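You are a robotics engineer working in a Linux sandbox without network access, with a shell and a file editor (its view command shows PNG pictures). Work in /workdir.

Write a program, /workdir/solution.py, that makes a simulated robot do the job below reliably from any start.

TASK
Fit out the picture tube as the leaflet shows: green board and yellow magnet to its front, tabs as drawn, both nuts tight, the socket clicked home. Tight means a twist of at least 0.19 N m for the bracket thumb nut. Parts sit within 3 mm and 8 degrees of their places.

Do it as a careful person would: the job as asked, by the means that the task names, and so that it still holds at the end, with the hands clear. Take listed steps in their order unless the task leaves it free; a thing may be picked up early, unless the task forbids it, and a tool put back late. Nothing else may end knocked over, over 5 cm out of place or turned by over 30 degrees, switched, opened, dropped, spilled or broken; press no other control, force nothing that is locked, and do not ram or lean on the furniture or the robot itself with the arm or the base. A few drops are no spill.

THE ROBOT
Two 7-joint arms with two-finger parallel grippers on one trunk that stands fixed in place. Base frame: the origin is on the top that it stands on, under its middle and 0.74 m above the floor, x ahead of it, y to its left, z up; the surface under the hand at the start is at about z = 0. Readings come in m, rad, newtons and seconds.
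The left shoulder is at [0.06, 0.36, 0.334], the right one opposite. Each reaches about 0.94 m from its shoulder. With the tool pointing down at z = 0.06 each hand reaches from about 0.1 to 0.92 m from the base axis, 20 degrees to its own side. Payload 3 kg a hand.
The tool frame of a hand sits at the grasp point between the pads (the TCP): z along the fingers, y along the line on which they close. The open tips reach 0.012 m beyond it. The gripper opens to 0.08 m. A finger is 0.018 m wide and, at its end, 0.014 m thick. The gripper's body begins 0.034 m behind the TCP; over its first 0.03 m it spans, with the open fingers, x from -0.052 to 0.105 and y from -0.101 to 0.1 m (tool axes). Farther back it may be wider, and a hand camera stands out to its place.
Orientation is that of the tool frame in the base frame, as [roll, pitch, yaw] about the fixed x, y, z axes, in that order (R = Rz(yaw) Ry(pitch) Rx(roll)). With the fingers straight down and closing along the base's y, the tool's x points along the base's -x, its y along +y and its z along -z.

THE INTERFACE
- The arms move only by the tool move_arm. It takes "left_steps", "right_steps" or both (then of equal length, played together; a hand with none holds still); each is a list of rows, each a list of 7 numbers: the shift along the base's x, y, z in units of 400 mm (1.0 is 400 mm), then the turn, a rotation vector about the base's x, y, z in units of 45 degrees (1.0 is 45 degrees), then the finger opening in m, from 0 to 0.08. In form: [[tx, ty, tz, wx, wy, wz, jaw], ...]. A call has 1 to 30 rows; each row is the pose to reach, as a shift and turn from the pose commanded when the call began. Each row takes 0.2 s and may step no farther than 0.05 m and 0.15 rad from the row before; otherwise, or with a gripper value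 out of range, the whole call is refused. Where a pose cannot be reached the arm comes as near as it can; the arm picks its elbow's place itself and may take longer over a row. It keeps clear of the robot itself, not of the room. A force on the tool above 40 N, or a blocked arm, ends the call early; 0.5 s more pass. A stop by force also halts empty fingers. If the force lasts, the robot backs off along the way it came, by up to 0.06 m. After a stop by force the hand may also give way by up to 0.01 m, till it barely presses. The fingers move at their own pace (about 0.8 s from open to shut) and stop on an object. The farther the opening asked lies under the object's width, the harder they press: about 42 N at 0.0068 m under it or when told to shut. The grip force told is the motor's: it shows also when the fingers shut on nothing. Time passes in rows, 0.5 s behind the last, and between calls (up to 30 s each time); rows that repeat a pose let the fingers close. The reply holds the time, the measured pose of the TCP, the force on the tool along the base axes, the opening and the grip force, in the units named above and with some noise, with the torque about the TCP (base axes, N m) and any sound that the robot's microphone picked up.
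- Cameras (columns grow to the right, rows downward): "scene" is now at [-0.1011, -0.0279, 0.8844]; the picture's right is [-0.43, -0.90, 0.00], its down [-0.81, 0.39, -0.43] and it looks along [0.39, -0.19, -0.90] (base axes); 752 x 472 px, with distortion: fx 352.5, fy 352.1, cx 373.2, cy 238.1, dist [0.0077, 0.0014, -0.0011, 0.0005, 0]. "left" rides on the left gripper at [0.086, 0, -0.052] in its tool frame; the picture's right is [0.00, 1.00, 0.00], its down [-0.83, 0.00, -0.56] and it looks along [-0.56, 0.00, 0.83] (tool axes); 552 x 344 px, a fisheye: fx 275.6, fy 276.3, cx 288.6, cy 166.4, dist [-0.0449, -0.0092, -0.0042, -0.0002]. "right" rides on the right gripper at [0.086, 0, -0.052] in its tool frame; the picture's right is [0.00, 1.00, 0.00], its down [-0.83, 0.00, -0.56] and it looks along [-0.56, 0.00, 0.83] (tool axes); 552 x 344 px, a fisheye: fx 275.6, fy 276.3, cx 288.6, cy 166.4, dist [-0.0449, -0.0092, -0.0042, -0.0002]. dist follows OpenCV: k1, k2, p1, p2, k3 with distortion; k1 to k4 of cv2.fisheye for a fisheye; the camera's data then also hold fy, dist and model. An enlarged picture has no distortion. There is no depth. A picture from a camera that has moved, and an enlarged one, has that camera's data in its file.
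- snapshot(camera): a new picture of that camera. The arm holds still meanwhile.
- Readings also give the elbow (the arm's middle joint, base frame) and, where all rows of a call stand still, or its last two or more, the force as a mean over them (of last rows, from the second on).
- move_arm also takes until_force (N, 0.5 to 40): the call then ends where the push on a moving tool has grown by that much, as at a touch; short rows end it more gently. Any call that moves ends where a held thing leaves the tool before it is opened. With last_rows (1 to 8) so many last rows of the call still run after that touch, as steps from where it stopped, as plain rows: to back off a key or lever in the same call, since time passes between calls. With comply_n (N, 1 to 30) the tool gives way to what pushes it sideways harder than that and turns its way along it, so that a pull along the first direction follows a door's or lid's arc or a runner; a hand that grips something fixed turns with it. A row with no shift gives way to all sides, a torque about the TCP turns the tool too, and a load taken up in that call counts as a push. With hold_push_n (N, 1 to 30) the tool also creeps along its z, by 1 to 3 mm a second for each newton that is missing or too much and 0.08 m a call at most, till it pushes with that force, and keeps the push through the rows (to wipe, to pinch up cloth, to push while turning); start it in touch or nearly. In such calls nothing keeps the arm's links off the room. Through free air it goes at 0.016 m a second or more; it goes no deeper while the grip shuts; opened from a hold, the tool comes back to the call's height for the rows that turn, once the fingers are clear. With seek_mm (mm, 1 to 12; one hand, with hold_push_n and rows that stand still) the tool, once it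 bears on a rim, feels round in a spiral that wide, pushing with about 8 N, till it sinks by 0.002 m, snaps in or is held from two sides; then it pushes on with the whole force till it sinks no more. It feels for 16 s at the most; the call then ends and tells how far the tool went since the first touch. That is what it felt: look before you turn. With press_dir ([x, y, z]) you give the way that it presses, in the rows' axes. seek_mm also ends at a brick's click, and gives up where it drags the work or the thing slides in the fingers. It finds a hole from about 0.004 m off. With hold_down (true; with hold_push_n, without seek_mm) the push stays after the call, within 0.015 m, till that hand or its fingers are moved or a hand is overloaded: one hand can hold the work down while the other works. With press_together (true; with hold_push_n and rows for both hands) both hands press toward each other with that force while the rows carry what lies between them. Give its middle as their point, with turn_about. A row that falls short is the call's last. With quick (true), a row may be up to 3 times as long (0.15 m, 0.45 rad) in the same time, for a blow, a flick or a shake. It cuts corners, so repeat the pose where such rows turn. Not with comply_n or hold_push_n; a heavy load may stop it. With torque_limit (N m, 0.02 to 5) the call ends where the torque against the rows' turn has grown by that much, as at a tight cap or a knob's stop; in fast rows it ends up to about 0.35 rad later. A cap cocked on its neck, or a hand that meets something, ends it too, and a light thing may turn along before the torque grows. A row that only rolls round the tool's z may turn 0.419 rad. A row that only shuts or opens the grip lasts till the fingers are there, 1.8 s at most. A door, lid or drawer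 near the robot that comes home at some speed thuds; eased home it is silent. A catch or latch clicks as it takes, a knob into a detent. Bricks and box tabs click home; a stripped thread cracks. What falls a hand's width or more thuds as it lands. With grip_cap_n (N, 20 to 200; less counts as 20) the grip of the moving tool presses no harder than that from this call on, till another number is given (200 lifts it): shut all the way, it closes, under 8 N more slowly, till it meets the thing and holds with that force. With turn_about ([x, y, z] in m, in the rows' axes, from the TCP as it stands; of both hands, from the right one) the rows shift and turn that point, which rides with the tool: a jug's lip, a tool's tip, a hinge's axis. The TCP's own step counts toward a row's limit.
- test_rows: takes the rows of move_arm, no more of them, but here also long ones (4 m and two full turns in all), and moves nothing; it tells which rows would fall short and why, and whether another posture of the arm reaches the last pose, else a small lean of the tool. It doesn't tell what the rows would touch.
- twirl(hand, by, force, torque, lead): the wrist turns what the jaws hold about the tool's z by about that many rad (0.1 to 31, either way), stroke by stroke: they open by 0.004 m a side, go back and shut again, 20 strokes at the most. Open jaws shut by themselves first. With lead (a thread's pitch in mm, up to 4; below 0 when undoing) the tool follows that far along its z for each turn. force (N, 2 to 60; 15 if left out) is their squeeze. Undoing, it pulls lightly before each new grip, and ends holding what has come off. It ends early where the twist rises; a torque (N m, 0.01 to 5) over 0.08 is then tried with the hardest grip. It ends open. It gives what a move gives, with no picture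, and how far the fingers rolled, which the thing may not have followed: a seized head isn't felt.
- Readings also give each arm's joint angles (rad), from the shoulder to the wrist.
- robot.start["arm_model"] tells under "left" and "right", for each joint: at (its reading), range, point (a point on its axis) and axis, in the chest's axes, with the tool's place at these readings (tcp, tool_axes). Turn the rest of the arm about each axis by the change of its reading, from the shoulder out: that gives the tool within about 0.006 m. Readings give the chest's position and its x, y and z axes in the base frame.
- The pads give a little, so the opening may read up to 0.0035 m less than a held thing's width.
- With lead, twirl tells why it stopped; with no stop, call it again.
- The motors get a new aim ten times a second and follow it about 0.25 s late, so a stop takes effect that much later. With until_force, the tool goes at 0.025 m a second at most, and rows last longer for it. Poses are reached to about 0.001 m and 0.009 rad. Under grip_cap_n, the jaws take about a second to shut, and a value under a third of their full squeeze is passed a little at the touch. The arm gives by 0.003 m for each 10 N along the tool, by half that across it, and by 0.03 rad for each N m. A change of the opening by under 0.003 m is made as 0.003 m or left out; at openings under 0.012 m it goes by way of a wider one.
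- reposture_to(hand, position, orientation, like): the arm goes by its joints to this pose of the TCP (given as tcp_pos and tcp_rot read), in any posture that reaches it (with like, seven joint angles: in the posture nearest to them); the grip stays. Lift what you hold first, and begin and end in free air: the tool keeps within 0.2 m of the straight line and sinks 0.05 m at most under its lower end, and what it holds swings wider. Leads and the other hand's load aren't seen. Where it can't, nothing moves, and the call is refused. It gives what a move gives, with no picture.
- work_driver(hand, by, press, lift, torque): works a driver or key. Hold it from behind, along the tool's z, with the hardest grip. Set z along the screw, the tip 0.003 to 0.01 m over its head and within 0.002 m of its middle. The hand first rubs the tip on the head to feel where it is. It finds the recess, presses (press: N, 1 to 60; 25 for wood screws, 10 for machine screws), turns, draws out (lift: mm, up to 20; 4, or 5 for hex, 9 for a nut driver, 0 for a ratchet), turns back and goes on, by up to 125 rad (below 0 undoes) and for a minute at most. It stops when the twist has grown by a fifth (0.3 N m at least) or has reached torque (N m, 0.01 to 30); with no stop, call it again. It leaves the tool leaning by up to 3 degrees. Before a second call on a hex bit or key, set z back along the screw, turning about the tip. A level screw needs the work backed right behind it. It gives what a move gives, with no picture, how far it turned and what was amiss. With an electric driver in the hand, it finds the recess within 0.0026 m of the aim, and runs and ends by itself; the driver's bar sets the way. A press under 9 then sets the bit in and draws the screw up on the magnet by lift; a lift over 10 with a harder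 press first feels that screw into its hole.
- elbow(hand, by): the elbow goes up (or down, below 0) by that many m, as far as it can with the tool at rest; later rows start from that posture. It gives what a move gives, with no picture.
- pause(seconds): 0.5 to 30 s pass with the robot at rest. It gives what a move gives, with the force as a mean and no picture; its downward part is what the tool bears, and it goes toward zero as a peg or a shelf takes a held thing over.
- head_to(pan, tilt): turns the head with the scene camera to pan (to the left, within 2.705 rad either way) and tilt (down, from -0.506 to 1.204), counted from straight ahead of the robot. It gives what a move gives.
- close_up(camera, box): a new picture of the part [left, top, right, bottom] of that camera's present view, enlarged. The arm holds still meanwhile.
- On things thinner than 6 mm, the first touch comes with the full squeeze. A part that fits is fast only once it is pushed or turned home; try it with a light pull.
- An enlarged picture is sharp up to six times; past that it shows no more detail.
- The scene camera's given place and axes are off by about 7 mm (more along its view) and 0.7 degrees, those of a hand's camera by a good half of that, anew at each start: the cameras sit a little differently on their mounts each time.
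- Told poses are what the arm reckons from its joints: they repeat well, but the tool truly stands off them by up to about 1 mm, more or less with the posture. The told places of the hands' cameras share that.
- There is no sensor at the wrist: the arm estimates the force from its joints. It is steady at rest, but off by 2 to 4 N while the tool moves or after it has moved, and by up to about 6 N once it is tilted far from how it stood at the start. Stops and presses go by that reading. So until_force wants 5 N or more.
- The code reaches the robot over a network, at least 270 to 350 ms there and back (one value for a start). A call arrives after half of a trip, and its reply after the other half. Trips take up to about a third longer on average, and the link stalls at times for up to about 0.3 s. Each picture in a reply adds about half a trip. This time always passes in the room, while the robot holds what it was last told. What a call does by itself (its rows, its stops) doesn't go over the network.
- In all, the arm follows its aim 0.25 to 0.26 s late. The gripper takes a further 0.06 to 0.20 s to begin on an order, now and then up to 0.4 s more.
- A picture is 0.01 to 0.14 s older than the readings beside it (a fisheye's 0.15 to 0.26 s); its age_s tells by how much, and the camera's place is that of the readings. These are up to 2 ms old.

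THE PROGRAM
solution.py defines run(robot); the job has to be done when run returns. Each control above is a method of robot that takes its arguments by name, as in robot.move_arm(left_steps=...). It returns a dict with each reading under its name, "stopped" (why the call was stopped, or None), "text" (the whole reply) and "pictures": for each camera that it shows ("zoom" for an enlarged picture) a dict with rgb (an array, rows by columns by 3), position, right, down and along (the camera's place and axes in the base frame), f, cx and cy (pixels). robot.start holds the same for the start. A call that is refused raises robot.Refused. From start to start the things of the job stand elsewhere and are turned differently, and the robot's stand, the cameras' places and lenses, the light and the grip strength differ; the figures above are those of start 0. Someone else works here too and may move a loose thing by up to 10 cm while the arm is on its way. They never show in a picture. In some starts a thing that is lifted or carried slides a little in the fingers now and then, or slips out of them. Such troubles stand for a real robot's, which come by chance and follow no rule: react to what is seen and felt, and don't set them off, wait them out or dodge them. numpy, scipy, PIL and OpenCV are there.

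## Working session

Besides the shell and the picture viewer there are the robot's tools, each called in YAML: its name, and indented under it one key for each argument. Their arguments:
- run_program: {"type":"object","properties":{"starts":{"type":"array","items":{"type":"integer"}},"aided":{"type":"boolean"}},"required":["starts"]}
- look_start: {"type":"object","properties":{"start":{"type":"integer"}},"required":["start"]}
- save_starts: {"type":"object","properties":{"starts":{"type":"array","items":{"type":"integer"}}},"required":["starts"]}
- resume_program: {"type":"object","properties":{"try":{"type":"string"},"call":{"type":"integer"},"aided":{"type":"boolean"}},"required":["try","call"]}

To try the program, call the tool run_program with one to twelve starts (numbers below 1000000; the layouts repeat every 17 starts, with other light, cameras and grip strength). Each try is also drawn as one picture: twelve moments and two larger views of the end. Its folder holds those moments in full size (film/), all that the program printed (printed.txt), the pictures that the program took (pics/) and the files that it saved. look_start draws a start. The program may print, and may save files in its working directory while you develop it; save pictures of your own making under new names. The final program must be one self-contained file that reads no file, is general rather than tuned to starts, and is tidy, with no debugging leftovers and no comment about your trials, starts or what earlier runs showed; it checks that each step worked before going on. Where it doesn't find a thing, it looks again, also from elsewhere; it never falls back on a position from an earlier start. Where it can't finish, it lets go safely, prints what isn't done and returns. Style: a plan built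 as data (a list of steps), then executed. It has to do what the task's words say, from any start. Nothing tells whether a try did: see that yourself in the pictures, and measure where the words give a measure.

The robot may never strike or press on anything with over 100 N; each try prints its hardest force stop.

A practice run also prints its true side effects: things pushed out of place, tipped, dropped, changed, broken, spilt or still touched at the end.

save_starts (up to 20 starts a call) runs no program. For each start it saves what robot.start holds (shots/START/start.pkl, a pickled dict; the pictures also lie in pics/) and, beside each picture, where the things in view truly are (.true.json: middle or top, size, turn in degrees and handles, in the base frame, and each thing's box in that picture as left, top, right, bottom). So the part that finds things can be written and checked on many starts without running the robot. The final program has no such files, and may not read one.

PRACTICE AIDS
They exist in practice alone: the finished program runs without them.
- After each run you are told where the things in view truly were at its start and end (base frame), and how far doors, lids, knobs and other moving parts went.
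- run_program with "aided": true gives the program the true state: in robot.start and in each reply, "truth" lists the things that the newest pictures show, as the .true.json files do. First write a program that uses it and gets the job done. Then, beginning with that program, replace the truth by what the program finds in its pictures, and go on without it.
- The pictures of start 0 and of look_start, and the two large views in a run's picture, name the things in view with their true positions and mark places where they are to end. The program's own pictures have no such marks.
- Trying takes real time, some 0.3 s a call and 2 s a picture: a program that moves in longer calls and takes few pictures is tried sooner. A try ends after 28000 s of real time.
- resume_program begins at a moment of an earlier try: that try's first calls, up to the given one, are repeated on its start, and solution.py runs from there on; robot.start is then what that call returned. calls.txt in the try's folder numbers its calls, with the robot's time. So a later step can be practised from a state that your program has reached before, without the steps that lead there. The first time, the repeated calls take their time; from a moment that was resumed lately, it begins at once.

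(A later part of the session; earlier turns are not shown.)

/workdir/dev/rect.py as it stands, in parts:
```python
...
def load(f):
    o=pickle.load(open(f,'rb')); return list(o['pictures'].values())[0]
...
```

```bash
cd /workdir; cat src/c_arm.py src/d_parts.py dev/common.py dev/t7.py
```

```text
# ---------------------------------------------------------------- driving the arm

class Arm:
    """The right arm: its last readings, straight moves, and free moves by its joints."""

    def __init__(self, robot):
        self.robot = robot
        self.kin = Kinematics(robot.start, "right")
        self.space = Space(self.kin)
        self.jaw, self.load = 0.08, None
        self.note(robot.start)

    def note(self, reply):
        self.T = pose(reply["right_tcp_pos"], Rotation.from_euler("xyz", reply["right_tcp_rot"]).as_rotvec())
        self.joints = np.array(reply["right_joint angles"])
        self.width, self.force = reply["right_width"], np.array(reply["right_contact_force"])
        self.stopped, self.text = reply["stopped"], reply["text"]
        return reply

    def play(self, rows, **options):
        """Run rows of (shift, turn, opening), given from the present pose."""
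        steps = [[*map(float, np.r_[np.array(shift) / 0.4, np.array(turn) / (np.pi / 4), jaw])]
                 for shift, turn, jaw in rows]
        self.jaw = rows[-1][2]
        return self.note(self.robot.move_arm(right_steps=steps, **options))

    def glide(self, goal, jaw=None, step=0.03, settle=0, **options):
        """Move the tool in a straight line to the pose `goal`."""
        shift, turn = goal[:3, 3] - self.T[:3, 3], turn_between(self.T, goal)
        n = int(np.clip(np.ceil(max(np.linalg.norm(shift) / step, np.linalg.norm(turn) / 0.12)), 1, 30 - settle))
        parts = [*np.arange(1, n + 1) / n] + [1] * settle
        return self.play([(shift * t, turn * t, self.jaw if jaw is None else jaw) for t in parts], **options)

    def nudge(self, shift, **options):
        return self.glide(shifted(self.T, shift), **options)

    def set_jaw(self, opening, **options):
        return self.play([((0, 0, 0), (0, 0, 0), opening)] * 2, **options)

    def hop(self, joints):
        T = self.kin.tool(joints)
        self.note(self.robot.reposture_to(hand="right", position=T[:3, 3].tolist(), like=joints.tolist(),
                                          orientation=Rotation.from_matrix(T[:3, :3]).as_euler("xyz").tolist()))

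    def hops(self, a, b):
        """Cut a straight joint move into hops on which the tool keeps near a straight line."""
        way = self.kin.frames(np.linspace(a, b, 9))[:, 7, :3, 3]
        bow = np.linalg.norm(way - np.linspace(way[0], way[-1], 9), axis=1).max()
        if bow < 0.08 and min(way[0, 2], way[-1, 2]) - way[:, 2].min() < 0.02 and abs(b - a)[:6].max() < 1.7:
            return [b]
        return self.hops(a, (a + b) / 2) + self.hops((a + b) / 2, b)

    def travel(self, goal):
        """Go to the posture `goal` through free air."""
        for _ in range(4):
            path = self.space.path(self.joints, goal, hand_points(max(self.jaw, self.width), self.load))
            if path is None:
                break
            try:
                for q in [q for a, b in zip(path, path[1:]) for q in self.hops(a, b)]:
                    self.hop(q)
                    if self.stopped or abs(self.joints - q).max() > 0.3:
                        break
                else:
                    return
            except self.robot.Refused as why:
                print("refused", why, q.round(3).tolist())
                continue
        raise Failed("no free way for the arm")

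    def ease(self, joints, hand):
        """How much room each posture leaves to the joints' ends, the robot and the things around; over 0 will do."""
        room, own, _ = self.space.gaps(joints, hand)
        return np.minimum(np.minimum(self.kin.margin(joints) - 0.02, (own - 0.012) * 9), (room - 0.0015) * 30)

    def course(self, poses, hand, near=None, keep=3):
        """The easiest postures at the first of `poses` from which the others follow smoothly: [(score, joints)]."""
        layers = []
        for T in poses:
            q = self.kin.postures(T, 0.06)
            q = q[self.kin.margin(q) > 0.02]
            if not len(q):
                return []
            layers.append(q)
        layers = [(q, np.minimum(self.ease(q, hand), 0.2)) for q in layers]
        q, score = layers[-1]
        for before, ease in layers[-2::-1]:
            close = abs(before[:, None] - q[None]).max(-1) < 0.5
            q, score = before, np.minimum(ease, np.where(close, score, -1).max(1))
        q, score = q[score > 0], score[score > 0]
        score = score + 0.1 * self.kin.margin(q)
        if near is not None:
            score = score - 0.012 * joint_distance(q, near)
        found = []
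        for k in np.argsort(-score):
            if len(found) < keep and all(joint_distance(q[k], other) > 1 for _, other in found):
                found.append((score[k], q[k]))
        return found

    def reach(self, poses):
        """Go to the first of `poses`, in a posture from which the others can follow."""
        for _, joints in self.course(poses, hand_points(max(self.jaw, self.width), self.load), self.joints):
            try:
                return self.travel(joints)
            except Failed:
                continue
        raise Failed("the arm can't get there")


# ---------------------------------------------------------------- the things

@dataclass(frozen=True)
class Part:
    """A part's frame sits in the middle of its underside, with x along its tab, board, magnet or length."""
    name: str
    radius: float                   # half the width at which it is gripped
    height: float
    nose: tuple = None              # what stands out along x: (reach, half width)
    foot: float = 0.0               # radius at the underside, where that is wider
    grip_height: float = 0.0        # least height of the pads' middle over the underside
    symmetry: int = 0               # how many turns look alike; 0 where any does
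    lies_at: float = 0.0            # height of the underside where it is laid out

    def outline(self):
        """Points on the part, in its own frame."""
        if self is BRACKET:
            return box_points((-.078, .078), (-.019, .019), (0, self.height), .02)
        rim = np.array([heading(a) for a in np.arange(12) * np.pi / 6])
        points = [rim * max(self.radius, self.foot), rim * self.radius + UP * self.height]
        if self.nose:
            points.append(box_points((self.radius, self.nose[0]), (-self.nose[1], self.nose[1]), (0, self.height), 1))
        return np.vstack(points)

    def obstacles(self, T):
        top = T[2, 3] + self.height
        if self is BRACKET:
            return [Block(T[:3, 3], azimuth_of(T[:3, 0]), (.078, .019), top)]
        found = [Pillar(T[:3, 3], max(self.radius, self.foot), top)]
        if self.nose:
            middle = apply(T, np.array([self.nose[0] / 2, 0, 0]))
            found.append(Block(middle, azimuth_of(T[:3, 0]), (self.nose[0] / 2, self.nose[1]), top))
        return found


CUSHION = Part("rubber cushion ring", .021, .008)
YOKE = Part("deflection yoke", .023, .032, nose=(.028, .012), foot=.027, grip_height=.027, symmetry=1)
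BRACKET = Part("yoke bracket", .019, .005, symmetry=2, lies_at=.014)
NUT = Part("bracket thumb nut", .013, .014, grip_height=.014)
RED = Part("red centring ring", .017, .008, nose=(.031, .005), symmetry=1)
BLUE = Part("blue centring ring", .017, .008, nose=(.031, .005), symmetry=1)
MAGNET = Part("focus magnet", .0225, .014)
TRAP = Part("ion trap", .0145, .010, nose=(.0255, .008), symmetry=1)
SOCKET = Part("neck socket", .013, .018, grip_height=.016, symmetry=8)

# The tube's frame sits on the bench under the neck, with x to its front.
STAND = (-.055, .061, .080)         # back, front and half width
NECK_RADIUS, CAP_TOP, PIN_TOP = .010, .164, .172
POST_SPAN, POST_TOP, STUD_TOP = .066, .107, .129


def tube_obstacles(T, stack=()):
    """The tube on its stand; `stack` lists the fitted parts as (part, pose)."""
    turn, centre = azimuth_of(T[:3, 0]), T[:3, 3]
    found = [Block(apply(T, np.array([.003, 0, 0])), turn, (.058, .080), .008), Block(centre, turn, (.044, .057), .038),
             Block(centre, turn, (.034, .044), .055), Pillar(centre, .022, .068),
             Pillar(centre, NECK_RADIUS, CAP_TOP), Pillar(centre, .006, PIN_TOP)]
    for side in (-1, 1):
        post = apply(T, np.array([0, side * POST_SPAN, 0]))
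        found += [Pillar(post, .0055, POST_TOP), Pillar(post, .003, STUD_TOP)]
    return found + [o for part, at in stack for o in part.obstacles(at)]


@dataclass(frozen=True)
class Grip:
    """How the tool stands on a part: the camera's side from the part's x, the lean, and the shift along x."""
    side: float
    lean: float
    slide: float = 0.0

    def tool_on(self, part):
        """The tool's pose in the part's frame."""
        lowest = .009 * (np.cos(self.lean) + abs(np.sin(self.lean)))
        height = .004 if part is BRACKET else max(part.grip_height, lowest + .001)
        T = tool_pose((self.slide, 0, height), self.side, self.lean)
        return shifted(T, -PAD_MIDDLE * T[:3, 2])

import pickle,time,json,sys,os,glob
exec(''.join(open(f).read() for f in sorted(glob.glob('/workdir/src/[a-y]_*.py'))))
np.set_printoptions(precision=3,suppress=True,linewidth=200)
PARTS={p.name:p for p in (CUSHION,YOKE,BRACKET,NUT,RED,BLUE,MAGNET,TRAP,SOCKET)}
class Fake:
    class Refused(Exception): pass
    def __init__(s,n): s.start=pickle.load(open(f'/workdir/shots/{n}/start.pkl','rb'))
def part_pose(t):
    p=PARTS[t['name']]; az=(t['yaw']-(0 if p is BRACKET else 90))*DEG
    c=np.array(t['centre'],float); c[2]=t['foot_top_z'][0] if 'foot_top_z' in t else p.lies_at
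    if p.nose: c-=heading(az)*(p.nose[0]-max(p.radius,p.foot))/2
    return level(c,az)
def truth(n):
    T={}
    for c in ['scene','right','left']:
        for t in json.load(open(f'/workdir/shots/{n}/pics/000_{c}.true.json'))['things']: T[(t['name'],tuple(t['centre']))]=t
    return list(T.values())
TY={0:-.4,1:-.25,2:-.45,3:-.4,4:-.25,5:-.35,6:-.4,7:-.35,8:-.35,9:-.35,10:-.4,11:-.35,12:-.35,13:-.45,14:-.35,15:-.45,16:-.35}
def fixed_room(things,ty):
    room=[Block((0.125,ty-0.323),0,(0.135,0.055),0.105),Block((0.15,ty-0.6),0,(0.1,0.2),0.11),Block((0.414,ty-0.565),0,(0.097,0.21),0.265,0.5)]
    for t in things:
        if t['name']=='picture tube leaflet': room.append(Block(t['centre'],(t['yaw']+90)*DEG,(0.097,0.21),0.265,0.5))
        if t['name']=='bracket rest': room.append(Block(t['centre'],t['yaw']*DEG,(0.022,0.045),0.014))
    return room
from common import *
A=Arm(Fake(8))
for ty in (-0.25,-0.3,-0.35,-0.4,-0.45):
    tube=level((0.26,ty,0),np.pi); A.space.room=tube_obstacles(tube)
    res=[]
    for flipb in (90,-90):
      for lean in (-10,0,10,20,30,35,40,45):
        for slide in (-0.04,-0.05,-0.06,-0.068):
            G=Grip(0,lean*DEG,slide).tool_on(BRACKET)
            poses=[tube@level((0,0,z),flipb*DEG)@G for z in (0.18,0.15,0.125,0.108)]
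            c=A.course(poses,hand_points(0.045))
            if c: res.append((round(c[0][0],3),flipb,lean,slide,c[0][1]))
    res.sort(key=lambda r:-r[0]); print('bracket',ty)
    for r in res[:4]: print('  ',*r)
    A.space.room=tube_obstacles(tube,[(BRACKET,tube@level((0,0,0.107),np.pi/2))])
    for side in (-1,1):
        post=apply(tube,np.array([0,side*POST_SPAN,0])); out=azimuth_of(post-tube[:3,3])
        print(' nut',post,[ (d,[round(c[0],2) for c in A.course([level(post+UP*z,out+d*DEG)@Grip(0,0).tool_on(NUT) for z in (0.133,0.112)],hand_points(0.034),keep=2)]) for d in (-60,-45,0,45,60)])
```

```bash
cd /workdir; cat solution.py; cat dev/base0.py dev/rect.py dev/mont.py; ls runs/006_start8 runs/006_start8/pics; python3 -c "
import json
for t in json.load(open('shots/8/pics/000_scene.true.json'))['things']: print(t)"
```

```text
import numpy as np, pickle, time
from scipy.spatial.transform import Rotation as Rot
from PIL import Image
def Rz(a): return Rot.from_euler('z',a,degrees=True).as_matrix()
DOWN=np.diag([-1.,1,-1])
def tool(yaw=0,pitch=0):
    return Rz(yaw)@Rot.from_euler('y',-pitch,degrees=True).as_matrix()@DOWN
class Arm:
    def __init__(s,robot,hand):
        s.r=robot; s.h=hand; st=robot.start
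        s.p=np.array(st[hand+'_tcp_pos']); s.R=Rot.from_euler('xyz',st[hand+'_tcp_rot']).as_matrix(); s.jaw=0.08
    def go(s,p=None,R=None,jaw=None,step=0.04,**kw):
        p=s.p if p is None else np.array(p,float); R=s.R if R is None else R
        jaw=s.jaw if jaw is None else jaw
        d=p-s.p; w=Rot.from_matrix(R@s.R.T).as_rotvec()
        n=int(max(1,np.ceil(np.linalg.norm(d)/step),np.ceil(np.linalg.norm(w)/0.14)))
        assert n<=30
        rows=[list(d*(i+1)/n/0.4)+list(w*(i+1)/n/(np.pi/4))+[jaw] for i in range(n)]
        o=s.r.move_arm(**{s.h+'_steps':[[float(x) for x in r] for r in rows]},**kw)
        s.p=p; s.R=R; s.jaw=jaw
        print(s.h,'go',p.round(4),o[s.h+'_tcp_pos'],o[s.h+'_tcp_rot'],o['stopped'],list(o['pictures']))
        return o
def save(o,name):
    for c,p in o['pictures'].items():
        Image.fromarray(p['rgb']).save(f'{name}_{c}.png')
    pickle.dump(o,open(name+'.pkl','wb'))
def project(c,P):
    v=np.atleast_2d(P)-c['position']; x,y,z=v@c['right'],v@c['down'],v@c['along']
    if c.get('model')=='fisheye':
        r=np.hypot(x,y)+1e-12; t=np.arctan2(r,z); k=c['dist']
        d=t*(1+k[0]*t**2+k[1]*t**4+k[2]*t**6+k[3]*t**8)/r
        return np.c_[c['cx']+c['f']*x*d,c['cy']+c['fy']*y*d]
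    return np.c_[c['cx']+c['f']*x/z,c['cy']+c.get('fy',c['f'])*y/z]
def zoom(robot,cam,c,P,half,name):
    u=project(c,P)[0]; h=c['f']*half/np.linalg.norm(np.array(P)-c['position'])
    H,W=c['rgb'].shape[:2]; h=min(h,H/2); u=np.clip(u,[h,h],[W-h,H-h])
    o=robot.close_up(camera=cam,box=[float(x) for x in (u[0]-h,u[1]-h,u[0]+h,u[1]+h)]); save(o,name); print(name,o['text']); return o
def snap(robot,cam,name):
    o=robot.snapshot(camera=cam); save(o,name); return o['pictures'][cam]
import numpy as np, pickle
from scipy.spatial.transform import Rotation as Rot
def Rz(a): 
    a=np.radians(a); return np.array([[np.cos(a),-np.sin(a),0],[np.sin(a),np.cos(a),0],[0,0,1]])
DOWN=np.diag([-1.,1,-1])
def tool(yaw=0,pitch=0):
    return Rz(yaw)@Rot.from_euler('y',-pitch,degrees=True).as_matrix()@DOWN
def rod(ax,t):
    K=np.array([[0,-ax[2],ax[1]],[ax[2],0,-ax[0]],[-ax[1],ax[0],0]])
    return np.eye(3)+np.sin(t)*K+(1-np.cos(t))*K@K
class Chain:
    def __init__(s,start,hand):
        m=start['arm_model'][hand]; c=np.array(start['chest position'])
        s.at=np.array(m['at']); s.lim=np.array(m['range']); s.pt=np.array(m['point'])+c
        s.ax=np.array(m['axis']); s.ax/=np.linalg.norm(s.ax,axis=1)[:,None]
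        s.tcp=np.array(m['tcp'])+c; s.R=Rot.from_matrix(np.array(m['tool_axes']).T).as_matrix()
    def fk(s,q):
        R=np.eye(3); t=np.zeros(3); P=[];A=[]
        for i in range(7):
            P.append(R@s.pt[i]+t); A.append(R@s.ax[i])
            Q=rod(s.ax[i],q[i]-s.at[i]); t=t+R@(s.pt[i]-Q@s.pt[i]); R=R@Q
        return R@s.tcp+t,R@s.R,np.array(P),np.array(A)
    def ik(s,p,R,q,n=60):
        q=np.array(q,float)
        for _ in range(n):
            t,Q,P,A=s.fk(q)
            e=np.r_[p-t,0.3*Rot.from_matrix(R@Q.T).as_rotvec()]
            if np.linalg.norm(e)<1e-5: return q
            J=np.vstack([np.cross(A,t-P).T,0.3*A.T])
            d=J.T@np.linalg.solve(J@J.T+1e-4*np.eye(6),e)
            q=np.clip(q+d*min(1,0.5/np.abs(d).max()),s.lim[:,0],s.lim[:,1])
        return None
LIM=np.array([[-2.86234, 2.86234], [-1.72788, 1.72788], [-2.86234, 2.86234], [0.10472, 3.03687], [-2.86234, 2.86234], [-0.57596, 3.12414], [-3.64774, 2.07694]])
def dh(a,d,al,th):
    ca,sa,c,s=np.cos(al),np.sin(al),np.cos(th),np.sin(th)
    return np.array([[c,-s,0,a],[s*ca,c*ca,-sa,-d*sa],[s*sa,c*sa,ca,d*ca],[0,0,0,1]])
h=np.pi/2
DH=[(0,0.334,0),(0,0,-h),(0,0.316,h),(0.0825,0,h),(-0.0825,0.384,-h),(0,0,h),(0.088,0.207,h)]
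def frames(qp):
    T=np.eye(4); F=[]
    for (a,d,al),t in zip(DH,qp):
        T=T@dh(a,d,al,t); F.append(T)
    return F
def solve(hand,p,R,q7):
    """all postures with joint 7 at q7"""
    s=1 if hand=='right' else -1
    S=np.array([0.06,-0.36*s,0.334])
    R7=R@np.diag([-1.,-1,1]); t7=s*q7
    z7=R7[:,2]; x6=R7@np.array([np.cos(t7),-np.sin(t7),0]); y6=-z7; z6=np.cross(x6,y6)
    W=p-0.207*z7-0.088*x6; v=W-S; d=np.linalg.norm(v)
    a=np.hypot(0.316,0.0825); b=np.hypot(0.384,0.0825); al=np.arctan2(0.0825,0.316); be=np.arctan2(0.0825,0.384)
    c=(a*a+b*b-d*d)/(2*a*b)
    if abs(c)>1: return []
    q4=np.pi-np.arccos(c)+al+be
    g=np.arccos((b*b+d*d-a*a)/(2*b*d))+be
    # forearm axis z5 = sin(q6p) x6 + cos(q6p) y6
    A,B=x6@v/d,y6@v/d; m=np.hypot(A,B)
    if abs(np.cos(g))>m: return []
    out=[]
    for sg in (1,-1):
        t6=np.arctan2(A,B)+sg*np.arccos(np.cos(g)/m)
        t6=(t6+1)%(2*np.pi)-1
        z5=np.sin(t6)*x6+np.cos(t6)*y6; x5=np.cos(t6)*x6-np.sin(t6)*y6; y5=np.cross(z5,x5)
        x4=v-(v@z5)*z5; x4/=np.linalg.norm(x4); x4=-x4
        t5=np.arctan2(-x4@y5,x4@x5)
        z4=np.cross(x4,z5); t4=-q4
        x3=np.cos(t4)*x4-np.sin(t4)*z5; z3=np.sin(t4)*x4+np.cos(t4)*z5
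        for sh in (1,-1):
            t2=sh*np.arccos(np.clip(z3[2],-1,1)); t1=np.arctan2(sh*z3[1],sh*z3[0])
            x2=np.array([np.cos(t1)*np.cos(t2),np.sin(t1)*np.cos(t2),-np.sin(t2)]); z2=np.array([-np.sin(t1),np.cos(t1),0])
            t3=np.arctan2(x3@z2,x3@x2)
            out.append(np.array([s*t1,t2,s*t3,q4,s*t5,np.pi-t6,q7]))
    return out
def margin(q,n=7): return np.minimum(q-LIM[:,0],LIM[:,1]-q)[:n].min()
np.set_printoptions(precision=3,suppress=True,linewidth=200)
def best(p,R,sel):
    b=None
    for q7 in np.arange(-3.6,2.05,0.02):
        for q in solve('right',np.array(p),R,q7):
            if sel(q) and (b is None or margin(q)>margin(b)): b=q
    return b
def run(robot):
    R=Arm(robot,'right'); L=Arm(robot,'left'); C=Chain(robot.start,'right')
    def hop(q):
        p,Q,_,_=C.fk(q); t=time.time()
        try: o=robot.reposture_to(hand='right',position=[float(x) for x in p],orientation=[float(x) for x in Rot.from_matrix(Q).as_euler('xyz')],like=[float(x) for x in q])
        except robot.Refused as e: print('refused',q,e); return
        print('hop',o['time_s'],round(time.time()-t,2),'q',q,'dq',np.array(o['right_joint angles'])-q,'dp',1000*(o['right_tcp_pos']-p),o['stopped'],[l for l in o['text'].split('\n') if not l.startswith(('left','right_','chest','head','time'))])
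        R.p=p; R.R=Q; return o
    def show(o): print('   ',o['time_s'],np.array(o['right_joint angles']),o['right_contact_force'],[l for l in o['text'].split('\n') if not l.startswith(('left','right_','chest','head','time'))])
    L.go([0.40,-0.12,0.34],tool(-120,30))
    c=snap(robot,'left','g0'); zoom(robot,'left',c,R.p+[0,0,0.06],0.14,'g1');  zoom(robot,'left',c,R.p+[0,-0.04,0.0],0.02,'g2')
    q=np.array(robot.start['right_joint angles'])
    hop(q+[0.02,0,0,0,0,0,0]); hop(q+[0,0,0,0,0,0,1.57])
    c=snap(robot,'left','g3'); zoom(robot,'left',c,R.p+[0,0,0.06],0.14,'g4');  zoom(robot,'left',c,R.p+[0,0,0.0],0.06,'g5')
    L.go([0.35,0.2,0.35],tool(-60,0))
    hop(q+[-0.5,0,0.5,0,0.4,0,0])
    hop(q+[-0.5,0.3,0,-0.2,0,0,0])
    qf=best((0.27,-0.52,0.17),tool(90,0)@np.eye(3),lambda q:q[4]<-1.8 and q[1]<0); print(qf)
    qf=best((0.27,-0.52,0.15),tool(90,0)@np.eye(3),lambda q:q[4]<-1.8 and q[1]<0); print(qf)
    q0=q+[-0.5,0.3,0,-0.2,0,0,0]
    for t in np.linspace(0,1,6): print(C.fk(q0+t*(qf-q0))[0],C.fk(q0+t*(qf-q0))[1][:,2])
    hop(qf)
    snap(robot,'scene','s')
    show(R.go(R.p+[0,0,-0.02])); show(R.go(R.p+[0,0,-0.02])); show(R.go(R.p+[0,0,-0.04]));show(R.go(R.p+[-0.04,0,0])); show(R.go(R.p+[-0.04,0,0]))
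    show(R.go(R=tool(120))); show(R.go(R=tool(150)))
    show(robot.twirl(hand='right',by=3.0,lead=1.0))
    print(robot.test_rows(right_steps=[[-0.1,0.1,0,0,0,0,0.08],[-0.1,0.2,-0.1,0,0,0,0.08]])['text'])
import numpy as np, pickle, time
from scipy.spatial.transform import Rotation as Rot
from PIL import Image
def Rz(a): return Rot.from_euler('z',a,degrees=True).as_matrix()
DOWN=np.diag([-1.,1,-1])
def tool(yaw=0,pitch=0):
    return Rz(yaw)@Rot.from_euler('y',-pitch,degrees=True).as_matrix()@DOWN
class Arm:
    def __init__(s,robot,hand):
        s.r=robot; s.h=hand; st=robot.start
        s.p=np.array(st[hand+'_tcp_pos']); s.R=Rot.from_euler('xyz',st[hand+'_tcp_rot']).as_matrix(); s.jaw=0.08
    def go(s,p=None,R=None,jaw=None,step=0.04,**kw):
        p=s.p if p is None else np.array(p,float); R=s.R if R is None else R
        jaw=s.jaw if jaw is None else jaw
        d=p-s.p; w=Rot.from_matrix(R@s.R.T).as_rotvec()
        n=int(max(1,np.ceil(np.linalg.norm(d)/step),np.ceil(np.linalg.norm(w)/0.14)))
        assert n<=30
        rows=[list(d*(i+1)/n/0.4)+list(w*(i+1)/n/(np.pi/4))+[jaw] for i in range(n)]
        o=s.r.move_arm(**{s.h+'_steps':[[float(x) for x in r] for r in rows]},**kw)
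        s.p=p; s.R=R; s.jaw=jaw
        print(s.h,'go',p.round(4),o[s.h+'_tcp_pos'],o[s.h+'_tcp_rot'],o['stopped'],list(o['pictures']))
        return o
def save(o,name):
    for c,p in o['pictures'].items():
        Image.fromarray(p['rgb']).save(f'{name}_{c}.png')
    pickle.dump(o,open(name+'.pkl','wb'))
def project(c,P):
    v=np.atleast_2d(P)-c['position']; x,y,z=v@c['right'],v@c['down'],v@c['along']
    if c.get('model')=='fisheye':
        r=np.hypot(x,y)+1e-12; t=np.arctan2(r,z); k=c['dist']
        d=t*(1+k[0]*t**2+k[1]*t**4+k[2]*t**6+k[3]*t**8)/r
        return np.c_[c['cx']+c['f']*x*d,c['cy']+c['fy']*y*d]
    return np.c_[c['cx']+c['f']*x/z,c['cy']+c.get('fy',c['f'])*y/z]
def zoom(robot,cam,c,P,half,name):
    u=project(c,P)[0]; h=c['f']*half/np.linalg.norm(np.array(P)-c['position'])
    H,W=c['rgb'].shape[:2]; h=min(h,H/2); u=np.clip(u,[h,h],[W-h,H-h])
    o=robot.close_up(camera=cam,box=[float(x) for x in (u[0]-h,u[1]-h,u[0]+h,u[1]+h)]); save(o,name); print(name,o['text']); return o
def snap(robot,cam,name):
    o=robot.snapshot(camera=cam); save(o,name); return o['pictures'][cam]
import numpy as np, pickle, cv2
exec(open('/workdir/dev/base0.py').read())
def load(f):
    o=pickle.load(open(f,'rb')); return list(o['pictures'].values())[0]
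def rect(c,org,ex,ey,half,n=540,grid=0.005):
    g=(np.arange(n)-(n-1)/2)*2*half/n
    X,Y=np.meshgrid(g,g)
    P=np.array(org)+X.reshape(-1,1)*np.array(ex)+Y.reshape(-1,1)*np.array(ey)
    u=project(c,P).astype(np.float32).reshape(n,n,2)
    im=cv2.remap(c['rgb'],u[...,0],u[...,1],cv2.INTER_LINEAR).copy()
    if grid:
        o=im.copy()
        for k in range(-int(half/grid),int(half/grid)+1):
            i=int(round(k*grid*n/2/half+(n-1)/2))
            col=(255,255,0) if k==0 else (0,255,255)
            cv2.line(o,(i,0),(i,n),col,1); cv2.line(o,(0,i),(n,i),col,1)
        im=cv2.addWeighted(im,0.75,o,0.25,0)
    return im
def tile(ims,cols,out='/workdir/pics/a.png'):
    h=max(i.shape[0] for i in ims); w=max(i.shape[1] for i in ims); rows=(len(ims)+cols-1)//cols
    W=np.zeros((rows*h,cols*w,3),np.uint8)
    for k,i in enumerate(ims):
        if i.ndim==2: i=np.dstack([i]*3)
        W[k//cols*h:k//cols*h+i.shape[0],k%cols*w:k%cols*w+i.shape[1]]=i
    Image.fromarray(W).save(out)
import sys
from PIL import Image, ImageDraw
def mont(files,out='/workdir/pics/a.png',cols=4,size=552,rot=0):
    n=len(files); rows=(n+cols-1)//cols
    W=Image.new('RGB',(size*min(cols,n),size*rows))
    for i,f in enumerate(files):
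        im=Image.open(f).convert('RGB').rotate(rot); k=size/max(im.size); im=im.resize((int(im.size[0]*k),int(im.size[1]*k)),Image.LANCZOS)
        ImageDraw.Draw(im).text((3,3),'/'.join(f.split('/')[-2:])[-40:],fill=(255,255,0))
        W.paste(im,((i%cols)*size,(i//cols)*size))
    W.save(out)
if __name__=='__main__':
    mont(sys.argv[4:],cols=int(sys.argv[1]),size=int(sys.argv[2]),rot=int(sys.argv[3]))
runs/006_start8:
calls.txt
film
film.png
g0.pkl
g0_left.png
g1.pkl
g1_zoom.png
g2.pkl
g2_zoom.png
g3.pkl
g3_left.png
g4.pkl
g4_zoom.png
g5.pkl
g5_zoom.png
pics
printed.txt
s.pkl
s_scene.png
solution.py

runs/006_start8/pics:
000_left.json
000_left.png
000_right.json
000_right.png
000_scene.json
000_scene.png
002_left.json
002_left.png
003_zoom.json
003_zoom.png
004_zoom.json
004_zoom.png
008_left.json
008_left.png
009_zoom.json
009_zoom.png
011_zoom.json
011_zoom.png
018_scene.json
018_scene.png
{'name': 'rubber cushion ring', 'centre': [0.338, -0.161, 0.004], 'size': [0.042, 0.042, 0.008], 'yaw': -13.0, 'tilt': 0, 'foot_top_z': [0.0, 0.008], 'box': [273, 241, 290, 257]}
{'name': 'deflection yoke', 'centre': [0.072, -0.215, 0.016], 'size': [0.054, 0.055, 0.032], 'yaw': -34.0, 'tilt': 0, 'foot_top_z': [0.0, 0.032], 'box': [358, 289, 381, 313]}
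{'name': 'yoke bracket', 'centre': [0.312, -0.474, 0.017], 'size': [0.156, 0.038, 0.005], 'yaw': -1.0, 'tilt': 0, 'foot_top_z': [0.014, 0.019], 'box': [347, 161, 388, 195]}
{'name': 'red centring ring', 'centre': [0.228, -0.206, 0.004], 'size': [0.034, 0.048, 0.008], 'yaw': -96.0, 'tilt': 0, 'foot_top_z': [0.0, 0.008], 'box': [314, 256, 330, 272]}
{'name': 'blue centring ring', 'centre': [0.422, -0.282, 0.004], 'size': [0.034, 0.048, 0.008], 'yaw': 166.0, 'tilt': 0, 'foot_top_z': [0.0, 0.008], 'box': [287, 195, 304, 207]}
{'name': 'focus magnet', 'centre': [0.098, -0.059, 0.007], 'size': [0.045, 0.045, 0.014], 'yaw': -147.0, 'tilt': 0, 'foot_top_z': [0.0, 0.014], 'box': [305, 331, 325, 352]}
{'name': 'ion trap', 'centre': [0.253, -0.066, 0.005], 'size': [0.029, 0.04, 0.01], 'yaw': -100.0, 'tilt': 0, 'foot_top_z': [0.0, 0.01], 'box': [268, 288, 282, 304]}
{'name': 'bracket thumb nut', 'centre': [0.153, -0.421, 0.007], 'size': [0.026, 0.026, 0.014], 'yaw': 22.0, 'tilt': 0, 'foot_top_z': [0.0, 0.014]}
{'name': 'bracket thumb nut', 'centre': [0.19, -0.543, 0.007], 'size': [0.026, 0.026, 0.014], 'yaw': -175.0, 'tilt': 0, 'foot_top_z': [0.0, 0.014]}
{'name': 'neck socket', 'centre': [0.427, -0.525, 0.009], 'size': [0.026, 0.026, 0.018], 'yaw': -84.0, 'tilt': 0, 'foot_top_z': [0.0, 0.018], 'box': [349, 145, 358, 155]}
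{'name': 'picture tube', 'centre': [0.257, -0.35, 0.086], 'size': [0.16, 0.116, 0.172], 'yaw': -90.0, 'tilt': 0, 'foot_top_z': [0.0, 0.172], 'box': [318, 179, 372, 254]}
{'name': 'turret leaflet', 'centre': [0.564, 0.28, 0.133], 'size': [0.42, 0.193, 0.265], 'yaw': -90.0, 'tilt': 0, 'foot_top_z': [0.0, 0.265], 'box': [-11, 195, 179, 412]}
{'name': 'detent star', 'centre': [0.32, 0.06, 0.006], 'size': [0.043, 0.043, 0.012], 'yaw': -90.0, 'tilt': 0, 'foot_top_z': [0.0, 0.012], 'box': [208, 306, 226, 323]}
{'name': 'picture tube leaflet', 'centre': [0.584, -0.304, 0.133], 'size': [0.42, 0.193, 0.265], 'yaw': -96.0, 'tilt': 0, 'foot_top_z': [0.0, 0.265], 'box': [147, 48, 339, 228]}
{'name': 'bracket rest', 'centre': [0.312, -0.474, 0.007], 'size': [0.044, 0.09, 0.014], 'yaw': -91.0, 'tilt': 0, 'foot_top_z': [0.0, 0.014], 'box': [354, 170, 378, 197]}
{'name': 'retaining plate', 'centre': [0.31, 0.145, 0.007], 'size': [0.06, 0.06, 0.014], 'yaw': -90.0, 'tilt': 0, 'foot_top_z': [0.0, 0.014], 'box': [177, 331, 204, 357]}
```

View /workdir/start0/pics/000_scene.png

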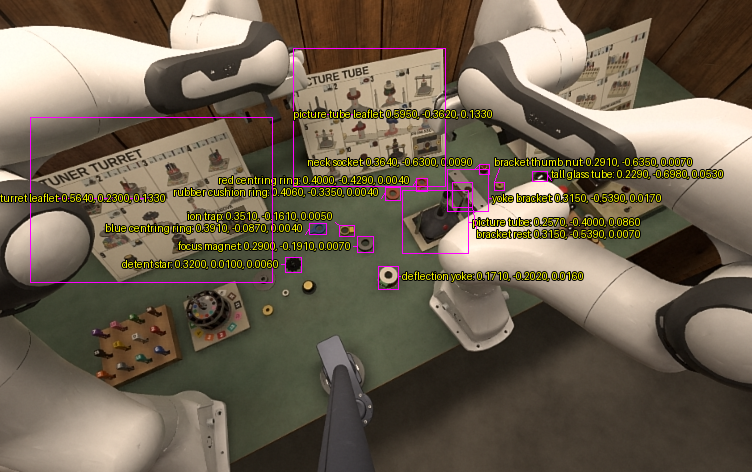

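```bash
cd /workdir; ls runs/002_start0 runs/003_start0 runs/004_start1 runs/005_start1 pics; cat runs/006_start8/printed.txt | cut -c1-400 | tail -30
```

```text
pics:
a.png
b.png
m0.png
m1.png

runs/002_start0:
calls.txt
film
film.png
leaf.pkl
leaf_right.png
leafz0.pkl
leafz0_zoom.png
leafz1.pkl
leafz1_zoom.png
leafz2.pkl
leafz2_zoom.png
leafz3.pkl
leafz3_zoom.png
leafz4.pkl
leafz4_zoom.png
pics
printed.txt
scenez.pkl
scenez_zoom.png
solution.py
top.pkl
top_right.png
topz.pkl
topz_zoom.png

runs/003_start0:
calls.txt
film
film.png
p0.pkl
p0_zoom.png
p1.pkl
p10.pkl
p10_zoom.png
p11.pkl
p11_zoom.png
p1_zoom.png
p2.pkl
p2_zoom.png
p3.pkl
p3_zoom.png
p4.pkl
p4_zoom.png
p5.pkl
p5_zoom.png
p6.pkl
p6_zoom.png
p7.pkl
p7_zoom.png
p8.pkl
p8_zoom.png
p9.pkl
p9_zoom.png
pics
printed.txt
s0.pkl
s0_zoom.png
s1.pkl
s1_zoom.png
s2.pkl
s2_zoom.png
sc.pkl
sc_scene.png
solution.py

runs/004_start1:
a.pkl
a0.pkl
a0_zoom.png
a1.pkl
a1_zoom.png
a2.pkl
a2_zoom.png
a3.pkl
a3_zoom.png
a_left.png
b.pkl
b0.pkl
b0_zoom.png
b1.pkl
b1_zoom.png
b2.pkl
b2_zoom.png
b3.pkl
b3_zoom.png
b_left.png
c.pkl
c_left.png
calls.txt
film
film.png
pics
printed.txt
solution.py

runs/005_start1:
calls.txt
d.pkl
d_blue.pkl
d_blue_zoom.png
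d_cush.pkl
d_cush_zoom.png
d_left.png
d_mag.pkl
d_mag_zoom.png
d_yoke.pkl
d_yoke_zoom.png
e.pkl
e_ion.pkl
e_ion_zoom.png
e_left.png
e_mag.pkl
e_mag_zoom.png
e_red.pkl
e_red_zoom.png
f.pkl
f_blue.pkl
f_blue_zoom.png
f_ion.pkl
f_ion_zoom.png
f_left.png
f_mag.pkl
f_mag_zoom.png
f_red.pkl
f_red_zoom.png
f_sock.pkl
f_sock_zoom.png
f_yoke.pkl
f_yoke_zoom.png
film
film.png
g.pkl
g_blue.pkl
g_blue_zoom.png
g_left.png
g_yoke.pkl
g_yoke_zoom.png
h.pkl
h_brk.pkl
h_brk_zoom.png
h_nut.pkl
h_nut_zoom.png
h_right.png
h_sock.pkl
h_sock_zoom.png
i.pkl
i_brk.pkl
i_brk_zoom.png
i_nut.pkl
i_nut_zoom.png
i_right.png
i_sock.pkl
i_sock_zoom.png
i_tube.pkl
i_tube_zoom.png
pics
printed.txt
s.pkl
s0.pkl
s0_zoom.png
s1.pkl
s1_zoom.png
s_scene.png
solution.py
g4 2.05 times; it has an f, cx and cy of its own
g5 4.28 times; it has an f, cx and cy of its own
left go [0.35 0.2  0.35] [0.35, 0.1999, 0.3501] [3.14, 0.005, 2.098] None []
hop 17.7 2.28 q [-0.596 -0.946  0.414  2.756  0.328  1.332 -0.129] dq [-0.001  0.     0.001  0.     0.002  0.001 -0.002] dp [-0.292  0.215 -0.239] None []
hop 19.5 2.38 q [-0.596 -0.646 -0.086  2.556 -0.072  1.332 -0.129] dq [ 0.01  -0.    -0.01  -0.001 -0.003  0.     0.003] dp [-0.012 -0.278  0.32 ] None []
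[-2.038 -0.155  1.293  2.604 -2.875 -0.597  0.6  ]
[-2.37  -0.162  1.613  2.614 -2.823 -0.543  0.54 ]
[ 0.313 -0.577  0.37 ] [-0.091  0.048 -0.995]
[ 0.329 -0.687  0.388] [-0.228 -0.581 -0.782]
[ 0.393 -0.718  0.366] [-0.049 -0.854 -0.518]
[ 0.432 -0.676  0.268] [ 0.245 -0.763 -0.598]
[ 0.384 -0.588  0.172] [ 0.292 -0.394 -0.872]
[ 0.27 -0.52  0.15] [-0.  0. -1.]
hop 24.6 4.4 q [-2.37  -0.162  1.613  2.614 -2.823 -0.543  0.54 ] dq [ 0.017 -0.046 -0.042  0.007  0.081 -0.012 -0.097] dp [-0.07  -0.229  0.107] None []
right go [ 0.27 -0.52  0.13] [0.2705, -0.5198, 0.1296] [3.14, -0.002, -1.569] None []
    26.3 [-2.56  -0.255  1.756  2.641 -2.616 -0.515  0.302] [-2.4, -3.3, 0.4] ["right joints allow a turn about the tool's z of: [1.92, -4.189]"]
right go [ 0.27 -0.52  0.11] [0.2698, -0.5203, 0.1101] [3.14, -0.002, -1.571] None []
    27.3 [-2.707 -0.307  1.871  2.662 -2.473 -0.48   0.136] [-1.9, -0.9, 2.7] ["right joints allow a turn about the tool's z of: [2.094, -4.014]"]
right go [ 0.27 -0.52  0.07] [0.27, -0.5204, 0.07] [3.138, 0.0, -1.569] None []
    28.4 [-2.855 -0.452  1.969  2.74  -2.03  -0.463 -0.346] [-3.9, -1.1, 1.7] ["right joints allow a turn about the tool's z of: [2.443, -3.316]"]
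right go [ 0.23 -0.52  0.07] [0.2426, -0.5202, 0.0701] [3.141, 0.0, -1.571] None []
    29.6 [-2.859 -0.422  1.88   2.831 -1.96  -0.435 -0.527] [0.1, -1.2, 0.2] ["right hand out of reach, approached as far as the arm can: row 2 (row 2: the arm would meet the robot's body; short by 0.013 m and 0.0 rad)", "right joints allow a turn about the tool's z of: [0.0, -3.142]"]
right go [ 0.19 -0.52  0.07] [0.2426, -0.5202, 0.07] [3.141, -0.002, -1.571] None []
    30.6 [-2.857 -0.424  1.88   2.829 -1.962 -0.436 -0.525] [0.1, -1.1, 0.3] ["right hand out of reach, approached as far as the arm can: row 1 (row 1: the arm would meet the robot's body; short by 0.02 m and 0.0 rad)", "right joints allow a turn about the tool's z of: [0.0, -3.142]"]
right go [ 0.19 -0.52  0.07] [0.2427, -0.5201, 0.0703] [-3.142, -0.002, -1.045] None []
    32.2 [-2.859 -0.421  1.88   2.831 -1.962 -0.435 -1.052] [-1.1, -1.5, 1.2] ["right joints allow a turn about the tool's z of: [0.0, -2.618]"]
right go [ 0.19 -0.52  0.07] [0.2426, -0.52, 0.0702] [3.141, 0.0, -0.522] None []
    33.8 [-2.859 -0.422  1.88   2.829 -1.963 -0.436 -1.573] [-1.9, -2.0, 1.1] ["right joints allow a turn about the tool's z of: [0.0, -2.094]"]
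    38.5 [-2.861 -0.422  1.881  2.831 -1.96  -0.436 -1.573] [-1.9, -1.9, 1.1] ['fingers rolled: 0.0', 'strokes: 0', 'stopped: the jaws are shut, and hold nothing']
right hand would fall short: row 1, 2 (row 1: the arm would meet the robot's body; short by 0.057 m and 0.0 rad; another posture of the arm reaches the last pose)
```

```bash
cd /workdir; python3 dev/mont.py 2 700 0 runs/002_start0/leafz1_zoom.png runs/002_start0/leafz2_zoom.png runs/002_start0/leafz3_zoom.png runs/002_start0/leafz4_zoom.png; cp pics/a.png pics/b.png; python3 dev/mont.py 3 552 0 runs/004_start1/a0_zoom.png runs/004_start1/a1_zoom.png runs/004_start1/a2_zoom.png runs/004_start1/b0_zoom.png runs/005_start1/i_tube_zoom.png runs/005_start1/i_right.png
```

```text
(no output)
```

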